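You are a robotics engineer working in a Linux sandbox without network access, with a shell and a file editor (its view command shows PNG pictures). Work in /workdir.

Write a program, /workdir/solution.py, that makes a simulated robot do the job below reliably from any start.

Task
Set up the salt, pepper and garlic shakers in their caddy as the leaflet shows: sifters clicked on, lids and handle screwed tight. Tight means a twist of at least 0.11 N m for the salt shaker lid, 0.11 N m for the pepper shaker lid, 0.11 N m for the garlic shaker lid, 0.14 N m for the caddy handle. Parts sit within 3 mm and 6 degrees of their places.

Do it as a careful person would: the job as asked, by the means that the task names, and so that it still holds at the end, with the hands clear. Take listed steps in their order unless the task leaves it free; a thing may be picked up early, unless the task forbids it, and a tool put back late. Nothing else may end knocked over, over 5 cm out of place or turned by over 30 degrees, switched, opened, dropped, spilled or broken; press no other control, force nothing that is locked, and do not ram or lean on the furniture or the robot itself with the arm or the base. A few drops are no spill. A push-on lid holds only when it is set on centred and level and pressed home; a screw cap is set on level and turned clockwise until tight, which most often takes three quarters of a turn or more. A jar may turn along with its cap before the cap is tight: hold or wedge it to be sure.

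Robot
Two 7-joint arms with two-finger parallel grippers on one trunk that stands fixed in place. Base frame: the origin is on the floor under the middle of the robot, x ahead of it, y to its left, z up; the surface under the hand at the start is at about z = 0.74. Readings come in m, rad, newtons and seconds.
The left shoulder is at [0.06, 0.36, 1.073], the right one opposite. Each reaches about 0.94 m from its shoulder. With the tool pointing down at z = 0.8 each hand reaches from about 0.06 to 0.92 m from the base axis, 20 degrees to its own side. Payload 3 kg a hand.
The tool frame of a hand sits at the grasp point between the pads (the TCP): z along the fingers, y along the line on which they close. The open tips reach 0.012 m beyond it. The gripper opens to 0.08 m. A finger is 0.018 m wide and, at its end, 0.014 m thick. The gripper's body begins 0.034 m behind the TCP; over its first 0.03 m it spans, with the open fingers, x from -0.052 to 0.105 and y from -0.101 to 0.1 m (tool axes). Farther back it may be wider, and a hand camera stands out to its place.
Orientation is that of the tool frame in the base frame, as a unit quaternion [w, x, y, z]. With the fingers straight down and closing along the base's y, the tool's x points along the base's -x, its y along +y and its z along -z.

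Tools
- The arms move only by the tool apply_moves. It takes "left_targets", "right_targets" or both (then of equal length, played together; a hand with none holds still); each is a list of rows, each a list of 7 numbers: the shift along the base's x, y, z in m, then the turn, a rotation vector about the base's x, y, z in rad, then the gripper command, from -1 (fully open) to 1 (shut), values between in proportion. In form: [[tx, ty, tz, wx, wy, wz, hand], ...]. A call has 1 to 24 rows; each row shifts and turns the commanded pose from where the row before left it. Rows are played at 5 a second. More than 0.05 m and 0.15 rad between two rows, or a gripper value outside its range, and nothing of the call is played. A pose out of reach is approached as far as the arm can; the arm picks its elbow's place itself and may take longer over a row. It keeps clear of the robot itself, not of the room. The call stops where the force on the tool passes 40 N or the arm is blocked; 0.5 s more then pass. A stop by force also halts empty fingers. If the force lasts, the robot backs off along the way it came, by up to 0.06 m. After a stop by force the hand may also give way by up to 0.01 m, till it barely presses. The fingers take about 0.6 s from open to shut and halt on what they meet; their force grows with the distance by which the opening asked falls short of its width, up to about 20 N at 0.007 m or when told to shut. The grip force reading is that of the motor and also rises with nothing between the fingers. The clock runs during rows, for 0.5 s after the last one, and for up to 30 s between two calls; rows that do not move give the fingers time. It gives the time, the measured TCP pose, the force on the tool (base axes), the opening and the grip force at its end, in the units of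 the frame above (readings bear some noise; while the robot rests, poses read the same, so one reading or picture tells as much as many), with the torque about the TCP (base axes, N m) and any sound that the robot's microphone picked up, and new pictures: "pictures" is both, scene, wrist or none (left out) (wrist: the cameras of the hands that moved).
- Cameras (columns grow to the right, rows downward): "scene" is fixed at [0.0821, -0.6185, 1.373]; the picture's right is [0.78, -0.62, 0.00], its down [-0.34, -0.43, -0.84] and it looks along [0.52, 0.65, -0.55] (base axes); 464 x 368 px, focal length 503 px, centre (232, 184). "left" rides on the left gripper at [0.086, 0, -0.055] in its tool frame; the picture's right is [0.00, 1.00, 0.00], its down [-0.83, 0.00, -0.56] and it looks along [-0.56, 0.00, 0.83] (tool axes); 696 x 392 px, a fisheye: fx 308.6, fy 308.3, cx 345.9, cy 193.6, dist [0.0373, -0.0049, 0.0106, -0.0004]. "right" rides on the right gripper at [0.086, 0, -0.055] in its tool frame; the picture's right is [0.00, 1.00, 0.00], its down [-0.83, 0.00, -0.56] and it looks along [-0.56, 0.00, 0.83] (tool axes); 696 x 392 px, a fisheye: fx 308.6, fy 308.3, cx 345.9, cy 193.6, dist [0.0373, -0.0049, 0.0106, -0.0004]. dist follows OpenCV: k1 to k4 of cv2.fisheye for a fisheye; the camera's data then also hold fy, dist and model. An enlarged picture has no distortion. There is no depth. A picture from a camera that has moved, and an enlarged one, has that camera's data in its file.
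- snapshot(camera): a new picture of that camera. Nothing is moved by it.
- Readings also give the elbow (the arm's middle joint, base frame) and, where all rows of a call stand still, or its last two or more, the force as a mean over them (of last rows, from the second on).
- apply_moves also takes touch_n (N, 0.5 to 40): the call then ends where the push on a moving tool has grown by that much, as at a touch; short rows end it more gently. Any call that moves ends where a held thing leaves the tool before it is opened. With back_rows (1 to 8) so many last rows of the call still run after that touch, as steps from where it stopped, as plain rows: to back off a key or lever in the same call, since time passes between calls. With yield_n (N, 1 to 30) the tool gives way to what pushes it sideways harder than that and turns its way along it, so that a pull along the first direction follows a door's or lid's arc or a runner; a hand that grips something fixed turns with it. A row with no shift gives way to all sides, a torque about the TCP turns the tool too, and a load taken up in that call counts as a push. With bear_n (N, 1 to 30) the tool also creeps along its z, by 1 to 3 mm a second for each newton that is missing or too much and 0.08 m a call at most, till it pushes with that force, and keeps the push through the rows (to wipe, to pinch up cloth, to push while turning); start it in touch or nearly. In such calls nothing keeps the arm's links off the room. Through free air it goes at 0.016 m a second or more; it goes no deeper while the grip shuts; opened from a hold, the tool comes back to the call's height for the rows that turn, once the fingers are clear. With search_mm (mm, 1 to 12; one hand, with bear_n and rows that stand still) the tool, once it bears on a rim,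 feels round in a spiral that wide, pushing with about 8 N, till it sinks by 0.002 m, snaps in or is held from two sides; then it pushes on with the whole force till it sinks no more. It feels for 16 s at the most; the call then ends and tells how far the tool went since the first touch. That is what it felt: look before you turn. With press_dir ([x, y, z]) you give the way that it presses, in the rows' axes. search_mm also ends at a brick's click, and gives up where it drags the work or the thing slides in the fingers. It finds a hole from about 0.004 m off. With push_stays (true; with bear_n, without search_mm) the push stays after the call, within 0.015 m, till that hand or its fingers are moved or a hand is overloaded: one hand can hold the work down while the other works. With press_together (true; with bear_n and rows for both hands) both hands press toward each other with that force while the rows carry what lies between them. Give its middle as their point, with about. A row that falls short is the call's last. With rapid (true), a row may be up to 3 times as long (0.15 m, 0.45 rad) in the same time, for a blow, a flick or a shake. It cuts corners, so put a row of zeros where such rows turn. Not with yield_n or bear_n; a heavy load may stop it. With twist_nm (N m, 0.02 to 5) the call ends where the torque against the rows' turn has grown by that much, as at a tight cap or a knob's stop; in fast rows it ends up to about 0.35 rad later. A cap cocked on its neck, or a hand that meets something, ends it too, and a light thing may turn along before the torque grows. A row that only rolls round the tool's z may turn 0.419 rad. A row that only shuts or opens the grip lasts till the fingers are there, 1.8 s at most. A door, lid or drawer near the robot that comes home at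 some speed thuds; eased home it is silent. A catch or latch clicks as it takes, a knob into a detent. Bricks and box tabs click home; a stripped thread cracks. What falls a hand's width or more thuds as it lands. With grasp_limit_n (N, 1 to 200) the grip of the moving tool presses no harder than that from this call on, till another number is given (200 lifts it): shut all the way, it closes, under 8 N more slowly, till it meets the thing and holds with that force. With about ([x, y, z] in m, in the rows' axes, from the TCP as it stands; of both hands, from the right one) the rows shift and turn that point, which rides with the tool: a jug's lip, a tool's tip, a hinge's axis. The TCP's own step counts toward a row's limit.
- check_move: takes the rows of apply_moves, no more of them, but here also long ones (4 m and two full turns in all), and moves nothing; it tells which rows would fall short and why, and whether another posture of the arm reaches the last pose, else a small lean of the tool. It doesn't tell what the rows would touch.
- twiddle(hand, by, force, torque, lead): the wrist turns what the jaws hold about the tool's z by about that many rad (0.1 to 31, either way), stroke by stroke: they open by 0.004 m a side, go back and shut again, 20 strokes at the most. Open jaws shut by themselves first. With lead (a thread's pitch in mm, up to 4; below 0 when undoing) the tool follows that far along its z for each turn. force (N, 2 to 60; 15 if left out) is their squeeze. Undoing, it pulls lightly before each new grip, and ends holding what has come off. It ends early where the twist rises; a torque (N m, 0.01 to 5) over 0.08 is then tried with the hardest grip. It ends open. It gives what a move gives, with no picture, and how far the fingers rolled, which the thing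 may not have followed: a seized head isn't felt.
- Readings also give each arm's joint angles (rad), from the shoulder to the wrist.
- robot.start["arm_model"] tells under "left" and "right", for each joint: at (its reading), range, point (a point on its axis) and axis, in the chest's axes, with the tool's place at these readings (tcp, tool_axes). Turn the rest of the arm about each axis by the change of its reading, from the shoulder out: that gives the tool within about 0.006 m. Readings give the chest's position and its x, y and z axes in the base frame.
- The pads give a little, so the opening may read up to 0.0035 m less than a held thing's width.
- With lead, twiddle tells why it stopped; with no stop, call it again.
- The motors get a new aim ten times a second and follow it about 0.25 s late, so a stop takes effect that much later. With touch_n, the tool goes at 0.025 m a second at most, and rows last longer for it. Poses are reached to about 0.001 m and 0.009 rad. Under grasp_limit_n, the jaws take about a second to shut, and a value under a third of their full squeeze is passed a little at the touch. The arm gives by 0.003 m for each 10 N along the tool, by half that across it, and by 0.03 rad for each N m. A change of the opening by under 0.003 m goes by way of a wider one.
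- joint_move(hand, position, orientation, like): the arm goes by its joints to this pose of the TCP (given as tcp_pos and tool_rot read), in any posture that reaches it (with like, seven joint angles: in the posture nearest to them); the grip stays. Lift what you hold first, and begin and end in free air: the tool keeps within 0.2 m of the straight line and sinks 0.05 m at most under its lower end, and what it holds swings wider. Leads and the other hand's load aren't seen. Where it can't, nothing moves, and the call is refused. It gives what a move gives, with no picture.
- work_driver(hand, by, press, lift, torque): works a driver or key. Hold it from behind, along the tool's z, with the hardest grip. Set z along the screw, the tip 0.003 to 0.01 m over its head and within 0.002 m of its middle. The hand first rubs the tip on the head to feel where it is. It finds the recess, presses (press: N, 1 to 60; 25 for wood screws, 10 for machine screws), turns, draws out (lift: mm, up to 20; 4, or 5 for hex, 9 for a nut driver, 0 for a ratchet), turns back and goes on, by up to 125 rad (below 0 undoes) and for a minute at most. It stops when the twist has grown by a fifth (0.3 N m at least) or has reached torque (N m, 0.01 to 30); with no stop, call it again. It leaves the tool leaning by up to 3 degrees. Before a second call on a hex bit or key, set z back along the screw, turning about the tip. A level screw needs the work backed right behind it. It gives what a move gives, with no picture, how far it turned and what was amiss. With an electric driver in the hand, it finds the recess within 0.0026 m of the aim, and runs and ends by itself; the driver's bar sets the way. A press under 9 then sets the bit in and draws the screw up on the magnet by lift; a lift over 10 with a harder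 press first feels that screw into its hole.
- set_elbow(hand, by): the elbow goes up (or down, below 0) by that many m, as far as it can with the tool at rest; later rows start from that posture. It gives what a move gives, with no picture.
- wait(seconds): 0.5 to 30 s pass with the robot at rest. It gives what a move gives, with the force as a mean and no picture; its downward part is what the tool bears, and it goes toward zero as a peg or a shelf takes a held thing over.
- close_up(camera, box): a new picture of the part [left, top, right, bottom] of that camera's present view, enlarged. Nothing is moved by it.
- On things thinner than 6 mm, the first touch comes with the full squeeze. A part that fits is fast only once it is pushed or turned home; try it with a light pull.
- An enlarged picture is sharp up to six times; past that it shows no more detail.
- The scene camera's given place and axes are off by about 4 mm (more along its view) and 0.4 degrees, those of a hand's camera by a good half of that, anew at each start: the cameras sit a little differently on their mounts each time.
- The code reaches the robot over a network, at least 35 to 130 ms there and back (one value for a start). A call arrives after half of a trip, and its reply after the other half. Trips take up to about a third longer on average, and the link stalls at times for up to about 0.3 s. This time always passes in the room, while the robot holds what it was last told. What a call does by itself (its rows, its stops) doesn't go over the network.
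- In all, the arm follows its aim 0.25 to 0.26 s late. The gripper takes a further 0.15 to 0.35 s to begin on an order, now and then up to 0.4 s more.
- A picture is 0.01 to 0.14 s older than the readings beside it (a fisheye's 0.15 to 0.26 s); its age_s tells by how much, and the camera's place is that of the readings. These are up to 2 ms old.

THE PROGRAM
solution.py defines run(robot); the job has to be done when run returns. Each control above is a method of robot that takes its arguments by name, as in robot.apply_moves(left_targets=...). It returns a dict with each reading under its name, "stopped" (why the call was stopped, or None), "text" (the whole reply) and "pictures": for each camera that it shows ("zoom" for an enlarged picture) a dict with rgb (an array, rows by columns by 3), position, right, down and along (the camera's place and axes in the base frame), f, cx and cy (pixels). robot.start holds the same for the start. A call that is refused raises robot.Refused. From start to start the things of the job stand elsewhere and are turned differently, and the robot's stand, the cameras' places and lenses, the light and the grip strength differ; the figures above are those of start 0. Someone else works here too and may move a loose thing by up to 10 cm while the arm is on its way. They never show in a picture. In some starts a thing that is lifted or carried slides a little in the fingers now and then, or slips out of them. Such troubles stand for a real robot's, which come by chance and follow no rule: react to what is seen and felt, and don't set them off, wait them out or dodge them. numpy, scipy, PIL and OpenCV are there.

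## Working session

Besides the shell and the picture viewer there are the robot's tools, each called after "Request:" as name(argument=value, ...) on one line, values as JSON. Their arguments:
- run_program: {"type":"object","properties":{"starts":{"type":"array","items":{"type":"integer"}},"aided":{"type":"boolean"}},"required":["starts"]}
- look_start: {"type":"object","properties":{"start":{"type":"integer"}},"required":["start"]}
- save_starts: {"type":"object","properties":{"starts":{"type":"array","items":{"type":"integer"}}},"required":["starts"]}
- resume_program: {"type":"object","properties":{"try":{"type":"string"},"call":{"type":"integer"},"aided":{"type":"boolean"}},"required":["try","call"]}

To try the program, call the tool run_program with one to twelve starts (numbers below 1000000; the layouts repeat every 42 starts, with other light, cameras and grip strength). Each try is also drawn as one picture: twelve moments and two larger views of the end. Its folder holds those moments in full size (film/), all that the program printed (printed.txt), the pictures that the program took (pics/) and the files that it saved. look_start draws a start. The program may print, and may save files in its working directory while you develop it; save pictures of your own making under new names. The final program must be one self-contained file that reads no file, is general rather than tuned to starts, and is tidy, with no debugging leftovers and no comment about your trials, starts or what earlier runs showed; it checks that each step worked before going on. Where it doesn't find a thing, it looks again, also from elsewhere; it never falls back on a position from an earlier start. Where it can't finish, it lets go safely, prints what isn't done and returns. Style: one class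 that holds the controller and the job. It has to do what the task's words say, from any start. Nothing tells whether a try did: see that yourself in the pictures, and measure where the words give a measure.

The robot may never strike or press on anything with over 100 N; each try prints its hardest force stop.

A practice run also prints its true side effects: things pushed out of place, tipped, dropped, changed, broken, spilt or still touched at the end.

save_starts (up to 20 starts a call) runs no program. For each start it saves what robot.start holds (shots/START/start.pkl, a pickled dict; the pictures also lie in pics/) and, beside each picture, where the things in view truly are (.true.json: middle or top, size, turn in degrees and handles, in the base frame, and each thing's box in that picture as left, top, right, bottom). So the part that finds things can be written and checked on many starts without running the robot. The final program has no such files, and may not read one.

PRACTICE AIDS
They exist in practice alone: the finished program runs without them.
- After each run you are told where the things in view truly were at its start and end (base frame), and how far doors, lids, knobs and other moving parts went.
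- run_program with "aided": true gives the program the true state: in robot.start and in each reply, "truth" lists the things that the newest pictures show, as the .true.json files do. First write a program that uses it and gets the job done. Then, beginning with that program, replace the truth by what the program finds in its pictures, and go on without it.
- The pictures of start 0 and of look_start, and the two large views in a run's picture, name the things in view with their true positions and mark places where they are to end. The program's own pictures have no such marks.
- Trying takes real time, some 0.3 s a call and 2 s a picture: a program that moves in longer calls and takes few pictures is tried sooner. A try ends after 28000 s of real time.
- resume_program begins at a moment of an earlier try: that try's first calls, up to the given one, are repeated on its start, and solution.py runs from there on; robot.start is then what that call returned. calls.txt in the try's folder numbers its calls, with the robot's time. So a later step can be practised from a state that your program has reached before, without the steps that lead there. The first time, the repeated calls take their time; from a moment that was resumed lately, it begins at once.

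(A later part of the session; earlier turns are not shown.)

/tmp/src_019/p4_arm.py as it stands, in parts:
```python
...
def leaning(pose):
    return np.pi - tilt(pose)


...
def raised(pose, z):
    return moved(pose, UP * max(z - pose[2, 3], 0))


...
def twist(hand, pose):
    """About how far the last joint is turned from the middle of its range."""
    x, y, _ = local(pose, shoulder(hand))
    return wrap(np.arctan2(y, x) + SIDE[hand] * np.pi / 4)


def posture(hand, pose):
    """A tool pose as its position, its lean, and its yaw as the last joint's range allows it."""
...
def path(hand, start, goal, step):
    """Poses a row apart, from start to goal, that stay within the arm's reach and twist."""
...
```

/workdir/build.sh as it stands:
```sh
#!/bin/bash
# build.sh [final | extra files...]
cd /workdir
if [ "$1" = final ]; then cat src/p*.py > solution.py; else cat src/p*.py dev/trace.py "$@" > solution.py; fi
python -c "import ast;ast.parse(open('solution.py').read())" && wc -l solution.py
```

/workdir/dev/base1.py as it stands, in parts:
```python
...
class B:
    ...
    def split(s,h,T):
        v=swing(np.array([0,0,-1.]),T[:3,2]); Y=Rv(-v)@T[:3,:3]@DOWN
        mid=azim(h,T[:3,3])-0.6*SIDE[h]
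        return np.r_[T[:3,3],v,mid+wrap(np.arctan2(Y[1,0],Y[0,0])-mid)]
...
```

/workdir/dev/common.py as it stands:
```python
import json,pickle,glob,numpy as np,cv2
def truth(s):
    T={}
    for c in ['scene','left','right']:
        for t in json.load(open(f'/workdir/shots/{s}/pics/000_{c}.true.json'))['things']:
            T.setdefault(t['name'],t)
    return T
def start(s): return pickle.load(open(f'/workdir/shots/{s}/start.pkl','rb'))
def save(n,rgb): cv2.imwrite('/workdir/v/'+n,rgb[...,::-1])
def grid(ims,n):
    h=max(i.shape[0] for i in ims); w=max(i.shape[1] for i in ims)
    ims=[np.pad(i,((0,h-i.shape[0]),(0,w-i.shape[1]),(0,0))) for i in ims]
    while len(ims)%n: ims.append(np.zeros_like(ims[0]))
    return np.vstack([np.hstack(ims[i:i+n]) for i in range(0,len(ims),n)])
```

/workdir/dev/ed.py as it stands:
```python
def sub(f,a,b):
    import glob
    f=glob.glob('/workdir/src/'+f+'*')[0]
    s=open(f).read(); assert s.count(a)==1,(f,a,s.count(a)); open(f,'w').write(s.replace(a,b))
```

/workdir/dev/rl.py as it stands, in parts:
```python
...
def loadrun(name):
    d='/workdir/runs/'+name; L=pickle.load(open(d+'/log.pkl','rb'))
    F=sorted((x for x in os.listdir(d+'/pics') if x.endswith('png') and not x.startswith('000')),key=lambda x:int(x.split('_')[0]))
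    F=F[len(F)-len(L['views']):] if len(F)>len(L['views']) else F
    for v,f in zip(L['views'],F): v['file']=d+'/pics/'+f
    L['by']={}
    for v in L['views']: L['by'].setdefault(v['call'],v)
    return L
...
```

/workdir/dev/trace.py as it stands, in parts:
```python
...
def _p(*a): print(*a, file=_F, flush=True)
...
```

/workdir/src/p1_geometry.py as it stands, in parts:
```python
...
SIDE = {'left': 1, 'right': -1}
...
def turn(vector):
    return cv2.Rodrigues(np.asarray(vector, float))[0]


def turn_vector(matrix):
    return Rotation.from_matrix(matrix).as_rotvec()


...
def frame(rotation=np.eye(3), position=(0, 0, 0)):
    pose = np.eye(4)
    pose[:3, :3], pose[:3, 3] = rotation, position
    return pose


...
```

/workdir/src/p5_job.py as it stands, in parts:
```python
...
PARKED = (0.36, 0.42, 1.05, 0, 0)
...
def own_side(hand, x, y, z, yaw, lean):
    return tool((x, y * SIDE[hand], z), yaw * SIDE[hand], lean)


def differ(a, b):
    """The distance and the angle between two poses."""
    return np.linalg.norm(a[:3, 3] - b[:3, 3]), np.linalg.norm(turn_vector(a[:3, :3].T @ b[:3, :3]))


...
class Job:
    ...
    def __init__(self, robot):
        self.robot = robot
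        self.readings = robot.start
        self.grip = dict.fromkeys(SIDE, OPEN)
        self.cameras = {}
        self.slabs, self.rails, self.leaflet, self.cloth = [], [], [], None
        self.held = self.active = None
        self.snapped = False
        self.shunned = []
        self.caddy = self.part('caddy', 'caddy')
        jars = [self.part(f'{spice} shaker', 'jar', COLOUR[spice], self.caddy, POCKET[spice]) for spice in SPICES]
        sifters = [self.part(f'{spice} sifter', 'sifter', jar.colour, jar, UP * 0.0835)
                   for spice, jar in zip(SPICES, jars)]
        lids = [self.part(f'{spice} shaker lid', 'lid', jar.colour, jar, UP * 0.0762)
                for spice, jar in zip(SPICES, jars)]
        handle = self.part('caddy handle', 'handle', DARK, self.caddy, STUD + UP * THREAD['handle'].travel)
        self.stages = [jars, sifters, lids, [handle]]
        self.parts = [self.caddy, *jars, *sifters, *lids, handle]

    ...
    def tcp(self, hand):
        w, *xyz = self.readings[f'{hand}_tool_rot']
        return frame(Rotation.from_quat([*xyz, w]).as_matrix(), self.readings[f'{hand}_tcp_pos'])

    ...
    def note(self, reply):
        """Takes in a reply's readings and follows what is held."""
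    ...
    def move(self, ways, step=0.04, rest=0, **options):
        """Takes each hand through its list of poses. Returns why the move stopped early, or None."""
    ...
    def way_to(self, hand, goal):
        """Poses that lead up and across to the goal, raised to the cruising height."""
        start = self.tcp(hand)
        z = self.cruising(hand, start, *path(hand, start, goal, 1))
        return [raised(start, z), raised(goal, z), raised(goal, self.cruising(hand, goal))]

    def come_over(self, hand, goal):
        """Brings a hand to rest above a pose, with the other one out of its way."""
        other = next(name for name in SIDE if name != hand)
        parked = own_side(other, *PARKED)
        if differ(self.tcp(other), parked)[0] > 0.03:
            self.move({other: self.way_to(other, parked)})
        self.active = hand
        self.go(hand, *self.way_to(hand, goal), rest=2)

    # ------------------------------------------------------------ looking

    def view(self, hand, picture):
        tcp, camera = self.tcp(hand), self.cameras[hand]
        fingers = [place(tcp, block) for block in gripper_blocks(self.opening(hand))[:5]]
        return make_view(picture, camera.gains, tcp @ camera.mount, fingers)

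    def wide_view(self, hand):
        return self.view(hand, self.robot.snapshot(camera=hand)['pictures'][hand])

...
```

View /workdir/v/a.png

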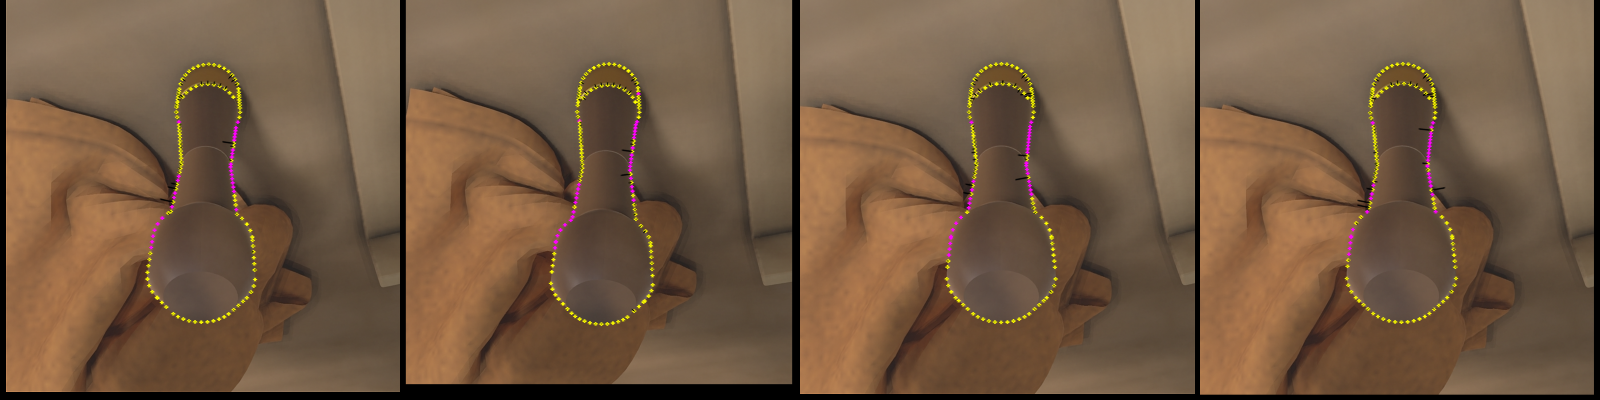

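```bash
cd /workdir && ls shots | wc -l; ls shots/9 shots/9/pics; python - <<'E'
import cv2,numpy as np,glob
ims=[]
for s in range(42):
    f=glob.glob(f'shots/{s}/pics/*scene.png')[0]; im=cv2.resize(cv2.imread(f),(232,184),interpolation=cv2.INTER_AREA); cv2.putText(im,str(s),(3,16),0,.55,(0,255,255),2); ims.append(im)
cv2.imwrite('v/a.png',np.vstack([np.hstack(ims[i:i+7]) for i in range(0,42,7)]))
E
ls runs/019_start104 runs/019_start104/film
```

```text
45
shots/9:
pics
start.pkl

shots/9/pics:
000_left.json
000_left.png
000_left.true.json
000_right.json
000_right.png
000_right.true.json
000_scene.json
000_scene.png
000_scene.true.json
runs/019_start104:
calls.txt
film
film.png
log.pkl
log.txt
pics
printed.txt
solution.py

runs/019_start104/film:
00_0s.png
01_50s.png
02_87s.png
03_105s.png
04_144s.png
05_182s.png
06_245s.png
07_301s.png
08_382s.png
09_479s.png
10_667s.png
11_766s.png
```

View /workdir/v/a.png

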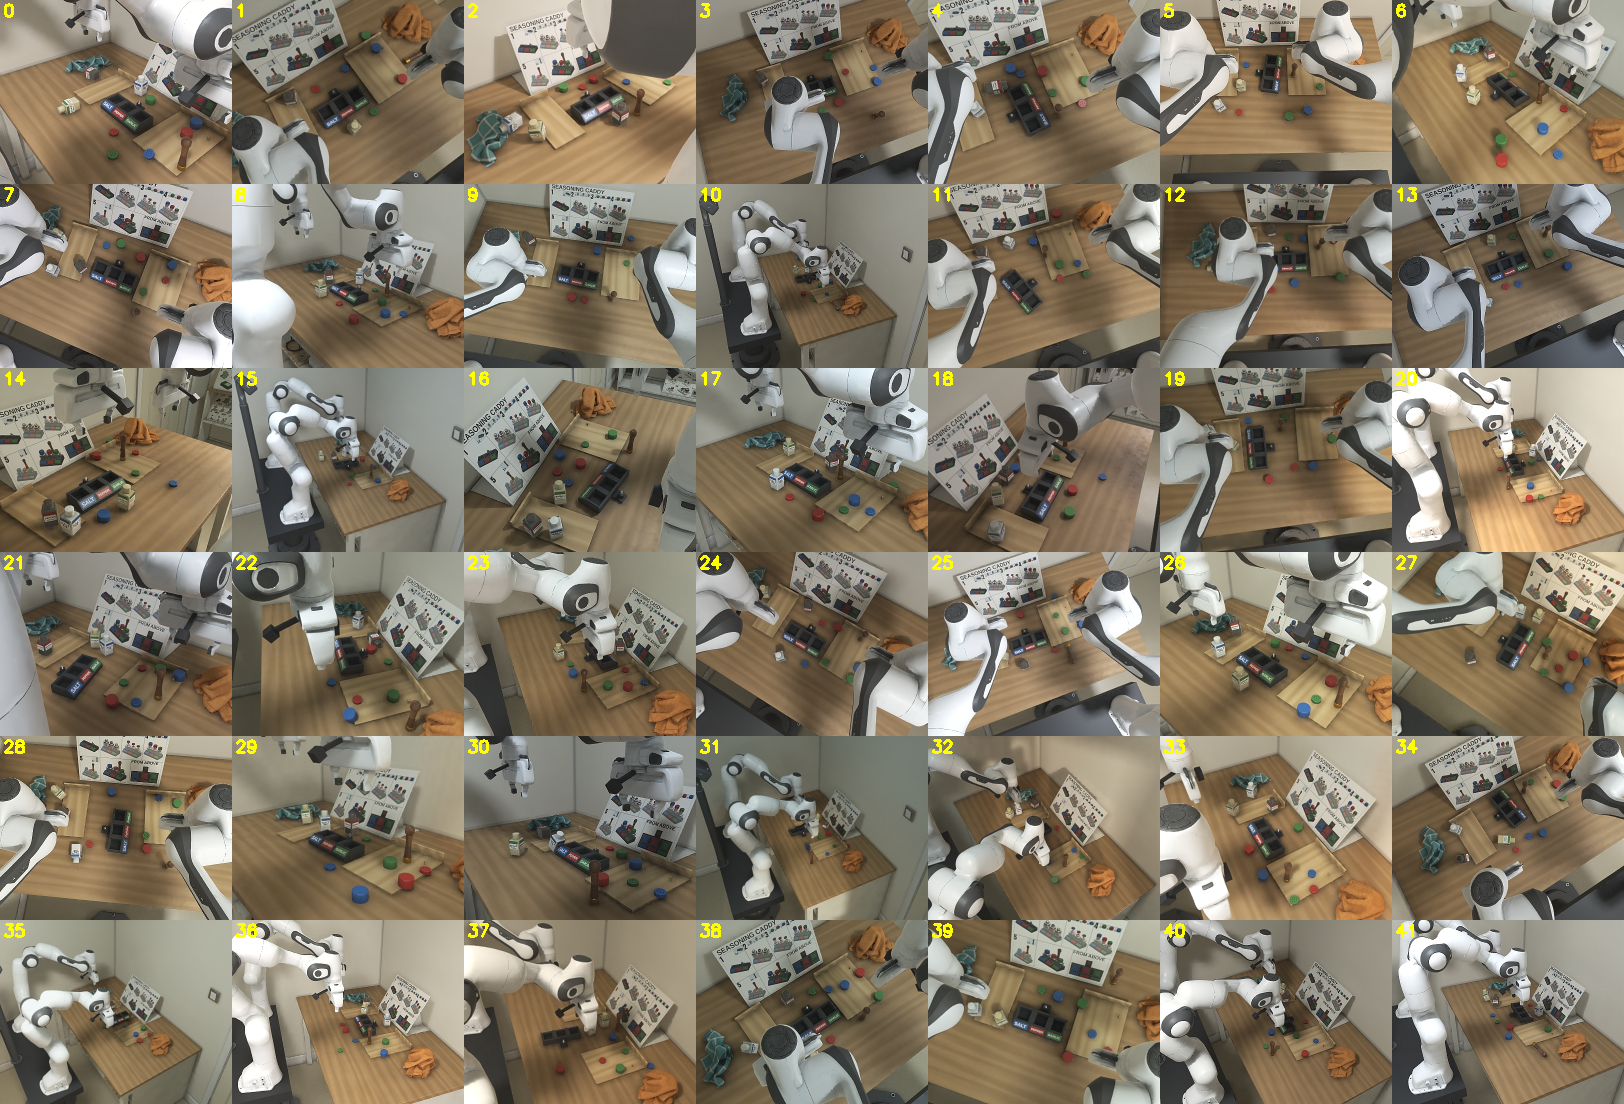

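```bash
cd /workdir && for d in runs/019_start*; do echo $d $(tail -1 $d/log.txt); done; head -c 600 runs/019_start101/calls.txt; ls runs/019_start101/pics | head -4; cat runs/019_start101/pics/$(ls runs/019_start101/pics | grep json | tail -1) | head -c 600
```

```text
runs/019_start101 end 798.1 cpu 447 wall 1510 elbow 0.60 0.61
runs/019_start102 end 661.3 cpu 124 wall 1246 elbow 0.38 0.52
runs/019_start103 end 829.8 cpu 224 wall 1576 elbow 0.37 0.47
runs/019_start104 end 765.9 cpu 160 wall 1433 elbow 0.54 0.41
runs/019_start105 end 671.7 cpu 128 wall 1231 elbow 0.37 0.39
runs/019_start106 end 898.3 cpu 199 wall 1696 elbow 0.51 0.66
runs/019_start107 end 644.8 cpu 106 wall 1196 elbow 0.40 0.39
runs/019_start108 end 687.2 cpu 128 wall 1256 elbow 0.37 0.40
runs/019_start110 end 760.9 cpu 200 wall 1534 elbow 0.39 0.39
runs/019_start97 end 730.5 cpu 128 wall 1285 elbow 0.38 0.37
runs/019_start98 end 640.5 cpu 107 wall 1217 elbow 0.36 0.41
runs/019_start99 end 681.0 cpu 122 wall 1241 elbow 0.38 0.42
1 2.6 s apply_moves
2 2.8 s snapshot
3 2.9 s snapshot
4 6.4 s apply_moves
5 6.6 s snapshot
6 6.8 s snapshot
7 11.0 s apply_moves
8 11.2 s snapshot
9 11.3 s snapshot
10 44.2 s apply_moves
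11 47.1 s apply_moves
12 47.2 s snapshot
13 47.5 s close_up
14 49.1 s apply_moves
15 49.3 s close_up
16 50.6 s apply_moves
17 52.3 s apply_moves
18 54.5 s apply_moves
19 54.7 s snapshot
20 57.1 s apply_moves
21 57.2 s close_up
22 60.5 s apply_moves
23 60.7 s snapshot
24 60.8 s snapshot
25 64.3 s apply_moves
26 64.5 s snapshot
27 64.6 s snapshot
28 68.9 s apply_moves
29 69.0 s snapshot
30 69.2 s snapshot
31 102000_left.json
000_left.png
000_right.json
000_right.png
{"position": [0.7812, 0.0408, 1.0128], "right": [-0.3416, -0.9399, 0.0007], "down": [-0.8917, 0.3238, -0.3163], "along": [0.297, -0.1087, -0.9487], "f": 1511.0, "cx": 347.5, "cy": 199.7, "age_s": 0.167}
```

```bash
cd /workdir/dev && OMP_NUM_THREADS=1 python - <<'E'
from rl import *
L=loadrun('019_start101'); out=[]; last=None
for c,v in sorted(L['by'].items()):
    if last is None or v['hand']!=last['hand'] or differ(v['tcp'],last['tcp'])[0]>.02:
        if c>9: out.append((v['hand'],[round(float(x),3) for x in (*v['tcp'][:3,3],*turn_vector(v['tcp'][:3,:3]))]))
    last=v
out=out[:46]
open('x4.py','w').write('''
POSES=%r
def experiment(job):
    for lift in (0,1):
        for i,(h,p) in enumerate(POSES):
            T=raised(frame(turn(p[3:]),p[:3]),0.95)
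            try: job.come_over(h,T)
            except RuntimeError as e: _p('!!',e)
            e=job.readings[h+'_elbow']; s=f"{lift} {i} {h} {p[:3]} lean{np.degrees(leaning(T)):.0f} tw{twist(h,T):.1f} elbow {e} q{np.round(job.readings[h+'_joint angles'],1)}"
            if lift and abs(e[1])>.44:
                t=job.robot.t; job.note(job.robot.set_elbow(hand=h,by=.2)); s+=f" -> {job.readings[h+'_elbow']} {job.robot.t-t:.1f}s d{differ(job.tcp(h),T)[1]:.3f}"
            _p(s)
'''%out)
E
cd .. && ./build.sh dev/x4.py
```

```text
1755 solution.py
```

Request:
run_program(starts=[101], aided=true)

```text
start 101: the program ran to its end; ended at 651 s after 195 calls; force stops 0; side effects: none; picture: runs/020_start101/film.png
truly, at the start (base frame, m): iron caddy middle [0.683, 0.03, 0.762], turned -90.0 degrees; salt shaker middle [0.557, 0.092, 0.786], turned -171.0 degrees; pepper shaker middle [0.824, 0.022, 0.786], turned 159.0 degrees; garlic shaker middle [0.773, 0.262, 0.795], turned -96.0 degrees; salt sifter middle [0.69, -0.277, 0.754], turned -74.0 degrees; salt shaker lid middle [0.694, -0.203, 0.762], turned -20.0 degrees; pepper sifter middle [0.547, 0.002, 0.745], turned 18.0 degrees; pepper shaker lid middle [0.546, -0.151, 0.753], turned -63.0 degrees; garlic sifter middle [0.63, -0.203, 0.754], turned -76.0 degrees; garlic shaker lid middle [0.886, -0.263, 0.753], turned 41.0 degrees; caddy handle middle [0.797, -0.055, 0.801], turned 137.0 degrees; shaker lid board middle [0.72, -0.197, 0.759], turned -90.0 degrees; shaker jar board middle [0.724, 0.231, 0.759], turned -90.0 degrees; orange t-shirt middle [0.826, -0.433, 0.772], its own corners (two of the hem, then the upper outer ends) [[0.819, -0.354, 0.741], [0.828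, -0.426, 0.741], [0.726, -0.482, 0.741], [0.901, -0.378, 0.741]], the middle of its top edge [0.801, -0.517, 0.745], 20% lying open; teal towel middle [0.785, 0.452, 0.765], its own corners [[0.908, 0.428, 0.744], [0.812, 0.462, 0.741], [0.658, 0.502, 0.741], [0.808, 0.528, 0.741]], 19% lying open
truly, at the end (base frame, m): iron caddy middle [0.683, 0.03, 0.762], turned -90.0 degrees; salt shaker middle [0.557, 0.092, 0.786], turned -171.0 degrees; pepper shaker middle [0.824, 0.022, 0.786], turned 159.0 degrees; garlic shaker middle [0.773, 0.262, 0.795], turned -96.0 degrees; salt sifter middle [0.69, -0.277, 0.754], turned -74.0 degrees; salt shaker lid middle [0.694, -0.203, 0.762], turned -20.0 degrees; pepper sifter middle [0.547, 0.002, 0.745], turned 18.0 degrees; pepper shaker lid middle [0.546, -0.151, 0.753], turned -63.0 degrees; garlic sifter middle [0.63, -0.203, 0.754], turned -76.0 degrees; garlic shaker lid middle [0.886, -0.263, 0.753], turned 41.0 degrees; caddy handle middle [0.797, -0.055, 0.801], turned 137.0 degrees; seasoning leaflet middle [0.98, 0.019, 0.873], turned -92.0 degrees; shaker jar board middle [0.724, 0.231, 0.759], turned -90.0 degrees; shaker lid board middle [0.72, -0.197, 0.759], turned -90.0 degrees
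```

```bash
cd /workdir && cut -c1-200 runs/020_start101/log.txt | grep -v '^   #\|^truth' | awk 'NR<=30 || (NR>46 && NR<=78)'
```

```text
0 0 left [0.558, 0.094, 0.908] lean0 tw1.4 elbow [0.1919, 0.3001, 1.3658] q[ 0.3  0.2  0.2  2.2 -0.   0.8  0.7]
0 1 left [0.558, 0.092, 0.873] lean0 tw1.4 elbow [0.1971, 0.3023, 1.3633] q[ 0.3  0.2  0.2  2.1 -0.   0.8  0.7]
0 2 left [0.518, 0.092, 0.98] lean0 tw1.3 elbow [0.1507, 0.3121, 1.3827] q[ 0.3  0.1  0.2  2.2 -0.   0.8  0.6]
0 3 left [0.633, 0.103, 0.979] lean0 tw1.2 elbow [0.2309, 0.2971, 1.3445] q[ 0.3  0.3  0.2  1.9 -0.1  1.   0.5]
0 4 left [0.421, 0.32, 1.05] lean11 tw0.9 elbow [0.0021, 0.3658, 1.3949] q[ 0.1 -0.4  0.   2.5  0.   1.2  0.1]
0 5 left [0.501, 0.13, 0.909] lean0 tw-0.2 elbow [0.142, 0.3182, 1.3825] q[ 0.4  0.   0.1  2.4  0.   0.7 -0.9]
0 6 left [0.499, 0.129, 0.873] lean0 tw-0.1 elbow [0.1371, 0.3175, 1.3865] q[ 0.4  0.   0.1  2.4  0.   0.7 -0.9]
0 7 left [0.675, 0.103, 0.961] lean0 tw-0.4 elbow [0.2613, 0.285, 1.3214] q[ 0.3  0.5  0.1  1.7 -0.1  1.  -1.1]
0 8 left [0.675, 0.102, 0.906] lean0 tw-0.4 elbow [0.2658, 0.2886, 1.316] q[ 0.3  0.5  0.1  1.7 -0.1  0.9 -1.1]
0 9 right [0.774, 0.044, 0.911] lean52 tw1.1 elbow [0.3115, -0.2061, 1.2163] q[ 0.5  0.9  0.2  1.2 -1.3  0.9 -1.4]
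0 10 left [0.721, 0.022, 0.977] lean0 tw1.3 elbow [0.3078, 0.2577, 1.2578] q[ 0.3  0.7  0.2  1.3 -0.1  1.2  0.5]
0 11 right [0.771, 0.043, 0.912] lean52 tw1.1 elbow [0.3018, -0.2085, 1.228] q[ 0.5  0.8  0.2  1.3 -1.3  0.9 -1.4]
0 12 left [0.634, 0.029, 0.98] lean0 tw1.3 elbow [0.2533, 0.2814, 1.3215] q[ 0.3  0.4  0.3  1.7 -0.1  1.   0.6]
0 13 left [0.42, 0.322, 1.05] lean12 tw0.9 elbow [0.0035, 0.3597, 1.3979] q[ 0.  -0.4  0.1  2.5  0.   1.2  0.1]
0 14 right [0.777, 0.043, 0.909] lean52 tw1.1 elbow [0.311, -0.2061, 1.2184] q[ 0.5  0.9  0.2  1.3 -1.3  0.9 -1.3]
0 15 left [0.72, 0.021, 0.982] lean0 tw1.3 elbow [0.3082, 0.2582, 1.2577] q[ 0.3  0.7  0.2  1.3 -0.2  1.2  0.6]
0 16 right [0.773, 0.043, 0.911] lean53 tw1.1 elbow [0.3106, -0.2103, 1.2242] q[ 0.5  0.8  0.2  1.3 -1.3  0.9 -1.4]
0 17 left [0.634, 0.032, 0.982] lean0 tw1.3 elbow [0.2513, 0.2846, 1.3242] q[ 0.3  0.4  0.3  1.7 -0.1  1.   0.6]
0 18 left [0.702, 0.219, 1.001] lean6 tw1.0 elbow [0.2396, 0.3375, 1.3429] q[ 0.   0.3  0.2  1.8 -0.1  0.9  0.3]
0 19 right [0.776, 0.043, 0.912] lean52 tw1.1 elbow [0.3107, -0.2136, 1.2179] q[ 0.5  0.9  0.2  1.3 -1.3  0.9 -1.4]
0 20 left [0.721, 0.023, 0.98] lean0 tw1.3 elbow [0.3131, 0.2668, 1.258] q[ 0.3  0.7  0.3  1.3 -0.2  1.2  0.6]
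0 21 right [0.776, 0.04, 0.912] lean52 tw1.1 elbow [0.3087, -0.2143, 1.228] q[ 0.5  0.8  0.2  1.3 -1.3  0.9 -1.4]
0 22 left [0.637, 0.033, 0.981] lean0 tw1.3 elbow [0.2624, 0.2901, 1.323] q[ 0.2  0.5  0.4  1.7 -0.2  1.   0.6]
0 23 left [0.7, 0.219, 1.002] lean6 tw1.0 elbow [0.2463, 0.3471, 1.3419] q[-0.   0.4  0.3  1.8 -0.2  0.9  0.3]
0 24 right [0.775, 0.043, 0.911] lean52 tw1.1 elbow [0.3111, -0.2119, 1.2155] q[ 0.5  0.9  0.2  1.3 -1.3  0.9 -1.3]
0 25 left [0.72, 0.017, 0.979] lean0 tw1.3 elbow [0.3177, 0.2709, 1.251] q[ 0.2  0.7  0.4  1.3 -0.3  1.2  0.6]
0 26 right [0.771, 0.042, 0.91] lean52 tw1.1 elbow [0.3126, -0.2202, 1.2257] q[ 0.4  0.8  0.3  1.3 -1.4  0.9 -1.3]
0 27 left [0.635, 0.032, 0.977] lean0 tw1.3 elbow [0.2674, 0.3052, 1.3215] q[ 0.1  0.5  0.5  1.7 -0.3  1.   0.7]
0 28 left [0.7, 0.219, 1.0] lean6 tw1.0 elbow [0.2458, 0.3598, 1.3414] q[-0.2  0.4  0.4  1.8 -0.2  0.9  0.4]
0 29 right [0.775, 0.039, 0.912] lean51 tw1.1 elbow [0.3136, -0.2183, 1.2193] q[ 0.4  0.9  0.3  1.3 -1.3  0.9 -1.4]
1 4 left [0.421, 0.32, 1.05] lean11 tw0.9 elbow [0.0057, 0.2257, 1.3652] q[-0.8 -0.6  0.8  2.5  0.4  1.3 -0.3]
1 5 left [0.501, 0.13, 0.909] lean0 tw-0.2 elbow [0.1484, 0.3326, 1.3868] q[-0.7  0.1  1.1  2.4 -0.1  0.7 -0.9]
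1 6 left [0.499, 0.129, 0.873] lean0 tw-0.1 elbow [0.1514, 0.3337, 1.3848] q[-0.6  0.1  1.1  2.4 -0.1  0.8 -0.9]
1 7 left [0.675, 0.103, 0.961] lean0 tw-0.4 elbow [0.2995, 0.3724, 1.2953] q[-0.3  0.6  0.9  1.7 -0.5  1.  -0.8]
1 8 left [0.675, 0.102, 0.906] lean0 tw-0.4 elbow [0.306, 0.3704, 1.2889] q[-0.3  0.7  0.8  1.7 -0.6  1.  -0.8]
1 9 right [0.774, 0.044, 0.911] lean52 tw1.1 elbow [0.3219, -0.2222, 1.2091] q[ 0.4  0.9  0.4  1.2 -1.4  1.  -1.3]
1 10 left [0.721, 0.022, 0.977] lean0 tw1.3 elbow [0.2659, 0.1535, 1.2227] q[-2.1 -0.9  2.3  1.2  0.7  1.3  0.2]
1 11 right [0.771, 0.043, 0.912] lean52 tw1.1 elbow [0.3221, -0.2361, 1.219] q[ 0.3  0.9  0.5  1.3 -1.5  1.  -1.3]
1 12 left [0.634, 0.029, 0.98] lean0 tw1.3 elbow [0.1838, 0.1471, 1.2893] q[-1.8 -0.7  2.1  1.7  0.6  1.1  0.2]
1 13 left [0.42, 0.322, 1.05] lean12 tw0.9 elbow [0.0067, 0.2261, 1.3658] q[-0.8 -0.6  0.8  2.5  0.4  1.3 -0.3]
1 14 right [0.777, 0.043, 0.909] lean52 tw1.1 elbow [0.3305, -0.2312, 1.2055] q[ 0.3  0.9  0.5  1.2 -1.5  1.  -1.3]
1 15 left [0.72, 0.021, 0.982] lean0 tw1.3 elbow [0.3435, 0.3058, 1.2244] q[-0.   0.9  0.8  1.2 -0.6  1.3  0.8]
1 16 right [0.773, 0.043, 0.911] lean53 tw1.1 elbow [0.3227, -0.2389, 1.2142] q[ 0.3  0.9  0.5  1.3 -1.5  1.  -1.3]
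1 17 left [0.634, 0.032, 0.982] lean0 tw1.3 elbow [0.1846, 0.151, 1.2911] q[-1.8 -0.7  2.1  1.7  0.6  1.1  0.2]
1 18 left [0.702, 0.219, 1.001] lean6 tw1.0 elbow [0.2172, 0.198, 1.3103] q[-2.  -0.6  2.1  1.8  0.6  1.  -0.1]
1 19 right [0.776, 0.043, 0.912] lean52 tw1.1 elbow [0.3323, -0.2387, 1.2066] q[ 0.3  0.9  0.5  1.3 -1.5  1.1 -1.3]
1 20 left [0.721, 0.023, 0.98] lean0 tw1.3 elbow [0.2627, 0.1506, 1.2144] q[-2.1 -0.9  2.2  1.2  0.7  1.3  0.2]
1 21 right [0.776, 0.04, 0.912] lean52 tw1.1 elbow [0.3359, -0.2475, 1.2116] q[ 0.2  0.9  0.6  1.3 -1.6  1.  -1.3]
1 22 left [0.637, 0.033, 0.981] lean0 tw1.3 elbow [0.183, 0.1412, 1.2798] q[-1.8 -0.7  2.1  1.7  0.7  1.2  0.1]
1 23 left [0.7, 0.219, 1.002] lean6 tw1.0 elbow [0.2147, 0.1846, 1.2982] q[-2.  -0.7  2.   1.8  0.7  1.  -0.2]
1 24 right [0.775, 0.043, 0.911] lean52 tw1.1 elbow [0.338, -0.243, 1.1984] q[ 0.2  1.   0.6  1.2 -1.6  1.1 -1.3]
1 25 left [0.72, 0.017, 0.979] lean0 tw1.3 elbow [0.2569, 0.1412, 1.2171] q[-2.1 -1.   2.1  1.2  0.8  1.3  0.1]
1 26 right [0.771, 0.042, 0.91] lean52 tw1.1 elbow [0.3412, -0.2548, 1.2083] q[ 0.2  0.9  0.7  1.3 -1.6  1.1 -1.3]
1 27 left [0.635, 0.032, 0.977] lean0 tw1.3 elbow [0.1812, 0.1306, 1.2733] q[-1.8 -0.8  2.   1.7  0.7  1.2  0.1]
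1 28 left [0.7, 0.219, 1.0] lean6 tw1.0 elbow [0.2142, 0.1729, 1.2956] q[-1.9 -0.7  2.   1.8  0.7  1.1 -0.2]
1 29 right [0.775, 0.039, 0.912] lean51 tw1.1 elbow [0.3415, -0.2572, 1.2019] q[ 0.2  1.   0.7  1.3 -1.6  1.1 -1.4]
1 30 left [0.719, 0.018, 0.979] lean0 tw1.3 elbow [0.2581, 0.1403, 1.2071] q[-2.1 -1.   2.1  1.2  0.8  1.4  0.1]
1 31 right [0.772, 0.046, 0.911] lean52 tw1.1 elbow [0.3433, -0.2586, 1.2018] q[ 0.2  1.   0.7  1.3 -1.7  1.1 -1.4]
1 32 left [0.637, 0.027, 0.976] lean0 tw1.3 elbow [0.1744, 0.1192, 1.2581] q[-1.7 -0.8  2.   1.6  0.8  1.2  0.1]
1 33 left [0.7, 0.223, 1.002] lean5 tw1.0 elbow [0.2168, 0.1677, 1.2826] q[-1.9 -0.8  1.9  1.8  0.8  1.1 -0.3]
1 34 right [0.776, 0.041, 0.912] lean53 tw1.1 elbow [0.3457, -0.2617, 1.1963] q[ 0.1  1.   0.8  1.3 -1.7  1.2 -1.3]
1 35 left [0.72, 0.022, 0.981] lean0 tw1.3 elbow [0.255, 0.1361, 1.2031] q[-2.  -1.   2.   1.2  0.9  1.4  0.1]
```

```bash
cd /workdir && grep -e '->' runs/020_start101/log.txt | cut -c1-220 | head -5; python - <<'E'
import sys; sys.path.insert(0,'dev')
from ed import sub
sub('p5',"""    # ------------------------------------------------------------ looking
""","""    def unwind(self, hand):
        \"\"\"Brings an empty arm whose elbow has crept aside back to its usual posture.\"\"\"
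        joints = self.readings[f'{hand}_joint angles']
        if abs(joints[2]) > 0.6:
            parked = own_side(hand, *PARKED)
            self.move({hand: self.way_to(hand, parked)})
            with suppress(self.robot.Refused):
                self.note(self.robot.joint_move(
                    hand=hand, position=parked[:3, 3].tolist(), orientation=self.readings[f'{hand}_tool_rot'],
                    like=self.start[f'{hand}_joint angles']))

    # ------------------------------------------------------------ looking
""")
sub('p5',"        self.readings = robot.start\n","        self.start = self.readings = robot.start\n")
sub('p5',"""        self.snapped = False
        for thing in""","""        self.snapped = False
        for hand in SIDE:
            self.unwind(hand)
        for thing in""")
s=open('dev/x4.py').read().split('def experiment')[0]
open('dev/x4.py','w').write(s+'''
def experiment(job):
    for i,(h,p) in enumerate(POSES+POSES[:20]):
        T=raised(frame(turn(p[3:]),p[:3]),0.95)
        try: job.come_over(h,T)
        except RuntimeError as e: _p('!!',e)
        e=job.readings[h+'_elbow']; s=f"{i} {h} elbow {e} q{np.round(job.readings[h+'_joint angles'],1)}"
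        t=job.robot.t
        if i>36: job.unwind(h)
        if job.robot.t>t: s+=f" -> {job.readings[h+'_elbow']} {job.robot.t-t:.1f}s q{np.round(job.readings[h+'_joint angles'],1)} "+job.readings['text'][:150].replace('\\n','|')
        _p(s)
''')
E
./build.sh dev/x4.py
```

```text
1769 solution.py
```

Request:
run_program(starts=[101], aided=true)

```text
start 101: the program ran to its end; ended at 463 s after 143 calls; force stops 0; side effects: none; picture: runs/021_start101/film.png
truly, at the start (base frame, m): iron caddy middle [0.683, 0.03, 0.762], turned -90.0 degrees; salt shaker middle [0.557, 0.092, 0.786], turned -171.0 degrees; pepper shaker middle [0.824, 0.022, 0.786], turned 159.0 degrees; garlic shaker middle [0.773, 0.262, 0.795], turned -96.0 degrees; salt sifter middle [0.69, -0.277, 0.754], turned -74.0 degrees; salt shaker lid middle [0.694, -0.203, 0.762], turned -20.0 degrees; pepper sifter middle [0.547, 0.002, 0.745], turned 18.0 degrees; pepper shaker lid middle [0.546, -0.151, 0.753], turned -63.0 degrees; garlic sifter middle [0.63, -0.203, 0.754], turned -76.0 degrees; garlic shaker lid middle [0.886, -0.263, 0.753], turned 41.0 degrees; caddy handle middle [0.797, -0.055, 0.801], turned 137.0 degrees; shaker lid board middle [0.72, -0.197, 0.759], turned -90.0 degrees; shaker jar board middle [0.724, 0.231, 0.759], turned -90.0 degrees; orange t-shirt middle [0.826, -0.433, 0.772], its own corners (two of the hem, then the upper outer ends) [[0.819, -0.354, 0.741], [0.828, -0.426, 0.741], [0.726, -0.482, 0.741], [0.901, -0.378, 0.741]], the middle of its top edge [0.801, -0.517, 0.745], 20% lying open; teal towel middle [0.785, 0.452, 0.765], its own corners [[0.908, 0.428, 0.744], [0.812, 0.462, 0.741], [0.658, 0.502,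 0.741], [0.808, 0.528, 0.741]], 19% lying open
truly, at the end (base frame, m): iron caddy middle [0.683, 0.03, 0.762], turned -90.0 degrees; salt shaker middle [0.557, 0.092, 0.786], turned -171.0 degrees; pepper shaker middle [0.824, 0.022, 0.786], turned 159.0 degrees; garlic shaker middle [0.773, 0.262, 0.795], turned -96.0 degrees; salt sifter middle [0.69, -0.277, 0.754], turned -74.0 degrees; salt shaker lid middle [0.694, -0.203, 0.762], turned -20.0 degrees; pepper sifter middle [0.547, 0.002, 0.745], turned 18.0 degrees; pepper shaker lid middle [0.546, -0.151, 0.753], turned -63.0 degrees; garlic sifter middle [0.63, -0.203, 0.754], turned -76.0 degrees; garlic shaker lid middle [0.886, -0.263, 0.753], turned 41.0 degrees; caddy handle middle [0.797, -0.055, 0.801], turned 137.0 degrees; seasoning leaflet middle [0.98, 0.019, 0.873], turned -92.0 degrees; shaker jar board middle [0.724, 0.231, 0.759], turned -90.0 degrees; shaker lid board middle [0.72, -0.197, 0.759], turned -90.0 degrees
```

```bash
cd /workdir && d=$(ls -d runs/*_start101 | tail -1); grep -v '^truth' $d/log.txt | cut -c1-330 | awk 'NR>35' | head -50
```

```text
35 left elbow [0.3299, 0.2989, 1.2447] q[ 0.1  0.8  0.6  1.3 -0.5  1.2  0.7]
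36 right elbow [0.3216, -0.2287, 1.2205] q[ 0.4  0.9  0.4  1.3 -1.4  0.9 -1.3]
   #89 [290] joint_m left p[0.3595, 0.4204, 1.0502] F[-0.3, 0.3, -0.9] M[0.03, 0.02, 0.0] w0.0803 
37 left elbow [0.2876, 0.3303, 1.3089] q[-0.1  0.6  0.8  1.7 -0.5  1.1  0.8] -> [-0.0934, 0.3079, 1.3523] 4.9s q[-0.3 -0.8  0.1  2.8  0.1  1.1 -0.3] time_s: 290.5|left_tcp_pos: [0.3595, 0.4204, 1.0502]|left_tool_rot: [-0.002, -0.001, 1.0, -0.002]|left_force: [-0.3, 0.3, -0.9]|left_ft_torque: [0.03,
38 left elbow [0.2445, 0.35, 1.3426] q[-0.1  0.4  0.3  1.8 -0.2  0.9  0.3]
39 right elbow [0.3275, -0.2274, 1.2086] q[ 0.4  0.9  0.4  1.2 -1.4  1.  -1.3]
40 left elbow [0.317, 0.2736, 1.2524] q[ 0.2  0.7  0.4  1.3 -0.3  1.2  0.6]
41 right elbow [0.3247, -0.2345, 1.2199] q[ 0.3  0.9  0.4  1.3 -1.5  0.9 -1.3]
42 left elbow [0.2059, 0.3266, 1.3635] q[-0.1  0.2  0.6  2.1 -0.2  0.8  0.8]
43 left elbow [0.2096, 0.3263, 1.3628] q[-0.1  0.2  0.6  2.1 -0.2  0.8  0.8]
   #106 [344] joint_m left p[0.3597, 0.4193, 1.0502] F[-0.3, -1.3, 0.7] M[0.06, -0.02, 0.01] w0.0803 
44 left elbow [0.1595, 0.32, 1.3822] q[-0.1  0.1  0.7  2.2 -0.1  0.8  0.6] -> [-0.0906, 0.307, 1.3555] 4.0s q[-0.3 -0.8  0.1  2.8  0.1  1.1 -0.3] time_s: 343.9|left_tcp_pos: [0.3597, 0.4193, 1.0502]|left_tool_rot: [-0.001, 0.003, 1.0, 0.0]|left_force: [-0.3, -1.3, 0.7]|left_ft_torque: [0.06, -0.
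45 left elbow [0.2427, 0.3221, 1.3389] q[-0.   0.4  0.5  1.9 -0.2  1.   0.6]
46 left elbow [-0.0011, 0.3175, 1.3915] q[-0.2 -0.4  0.3  2.5  0.2  1.2 -0. ]
47 left elbow [0.1402, 0.3212, 1.3863] q[ 0.   0.   0.4  2.4 -0.   0.7 -0.9]
48 left elbow [0.1402, 0.3212, 1.3863] q[ 0.   0.   0.4  2.4 -0.   0.7 -0.9]
49 left elbow [0.274, 0.3133, 1.3171] q[ 0.1  0.5  0.4  1.7 -0.2  1.  -1. ]
50 left elbow [0.278, 0.3156, 1.3095] q[ 0.1  0.5  0.4  1.7 -0.2  1.  -1. ]
51 right elbow [0.3246, -0.2268, 1.2097] q[ 0.3  0.9  0.4  1.3 -1.5  1.  -1.3]
52 left elbow [0.3263, 0.2819, 1.2521] q[ 0.1  0.8  0.5  1.3 -0.4  1.2  0.6]
53 right elbow [0.3262, -0.2355, 1.2168] q[ 0.3  0.9  0.5  1.3 -1.5  1.  -1.3]
54 left elbow [0.2707, 0.3084, 1.3136] q[ 0.   0.5  0.6  1.7 -0.3  1.   0.7]
55 left elbow [0.0026, 0.3039, 1.3872] q[-0.4 -0.5  0.4  2.5  0.2  1.3 -0.1]
56 right elbow [0.3313, -0.2323, 1.2044] q[ 0.3  0.9  0.5  1.2 -1.5  1.1 -1.3]
57 left elbow [0.3255, 0.2871, 1.2473] q[ 0.1  0.8  0.5  1.2 -0.4  1.2  0.7]
58 right elbow [0.3336, -0.2437, 1.2119] q[ 0.3  0.9  0.6  1.3 -1.6  1.  -1.3]
   #139 [450] joint_m left p[0.3601, 0.4197, 1.0504] F[-0.3, -0.5, 0.4] M[0.03, 0.03, 0.01] w0.0803 
59 left elbow [0.2777, 0.3278, 1.3138] q[-0.1  0.5  0.7  1.7 -0.4  1.1  0.7] -> [-0.0939, 0.3052, 1.3546] 4.5s q[-0.3 -0.8  0.1  2.8  0.1  1.1 -0.3] time_s: 449.9|left_tcp_pos: [0.3601, 0.4197, 1.0504]|left_tool_rot: [0.001, -0.003, 1.0, 0.0]|left_force: [-0.3, -0.5, 0.4]|left_ft_torque: [0.03, 0.0
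60 left elbow [0.2457, 0.3484, 1.3395] q[-0.1  0.4  0.3  1.8 -0.2  0.9  0.3]
61 right elbow [0.3334, -0.2386, 1.2026] q[ 0.3  0.9  0.6  1.2 -1.6  1.1 -1.3]
end 463.2 cpu 2 wall 447 elbow 0.38 0.36
```

```bash
cd /workdir && ./build.sh && python -c "import solution" && rm -f log.txt
```

```text
1756 solution.py
```

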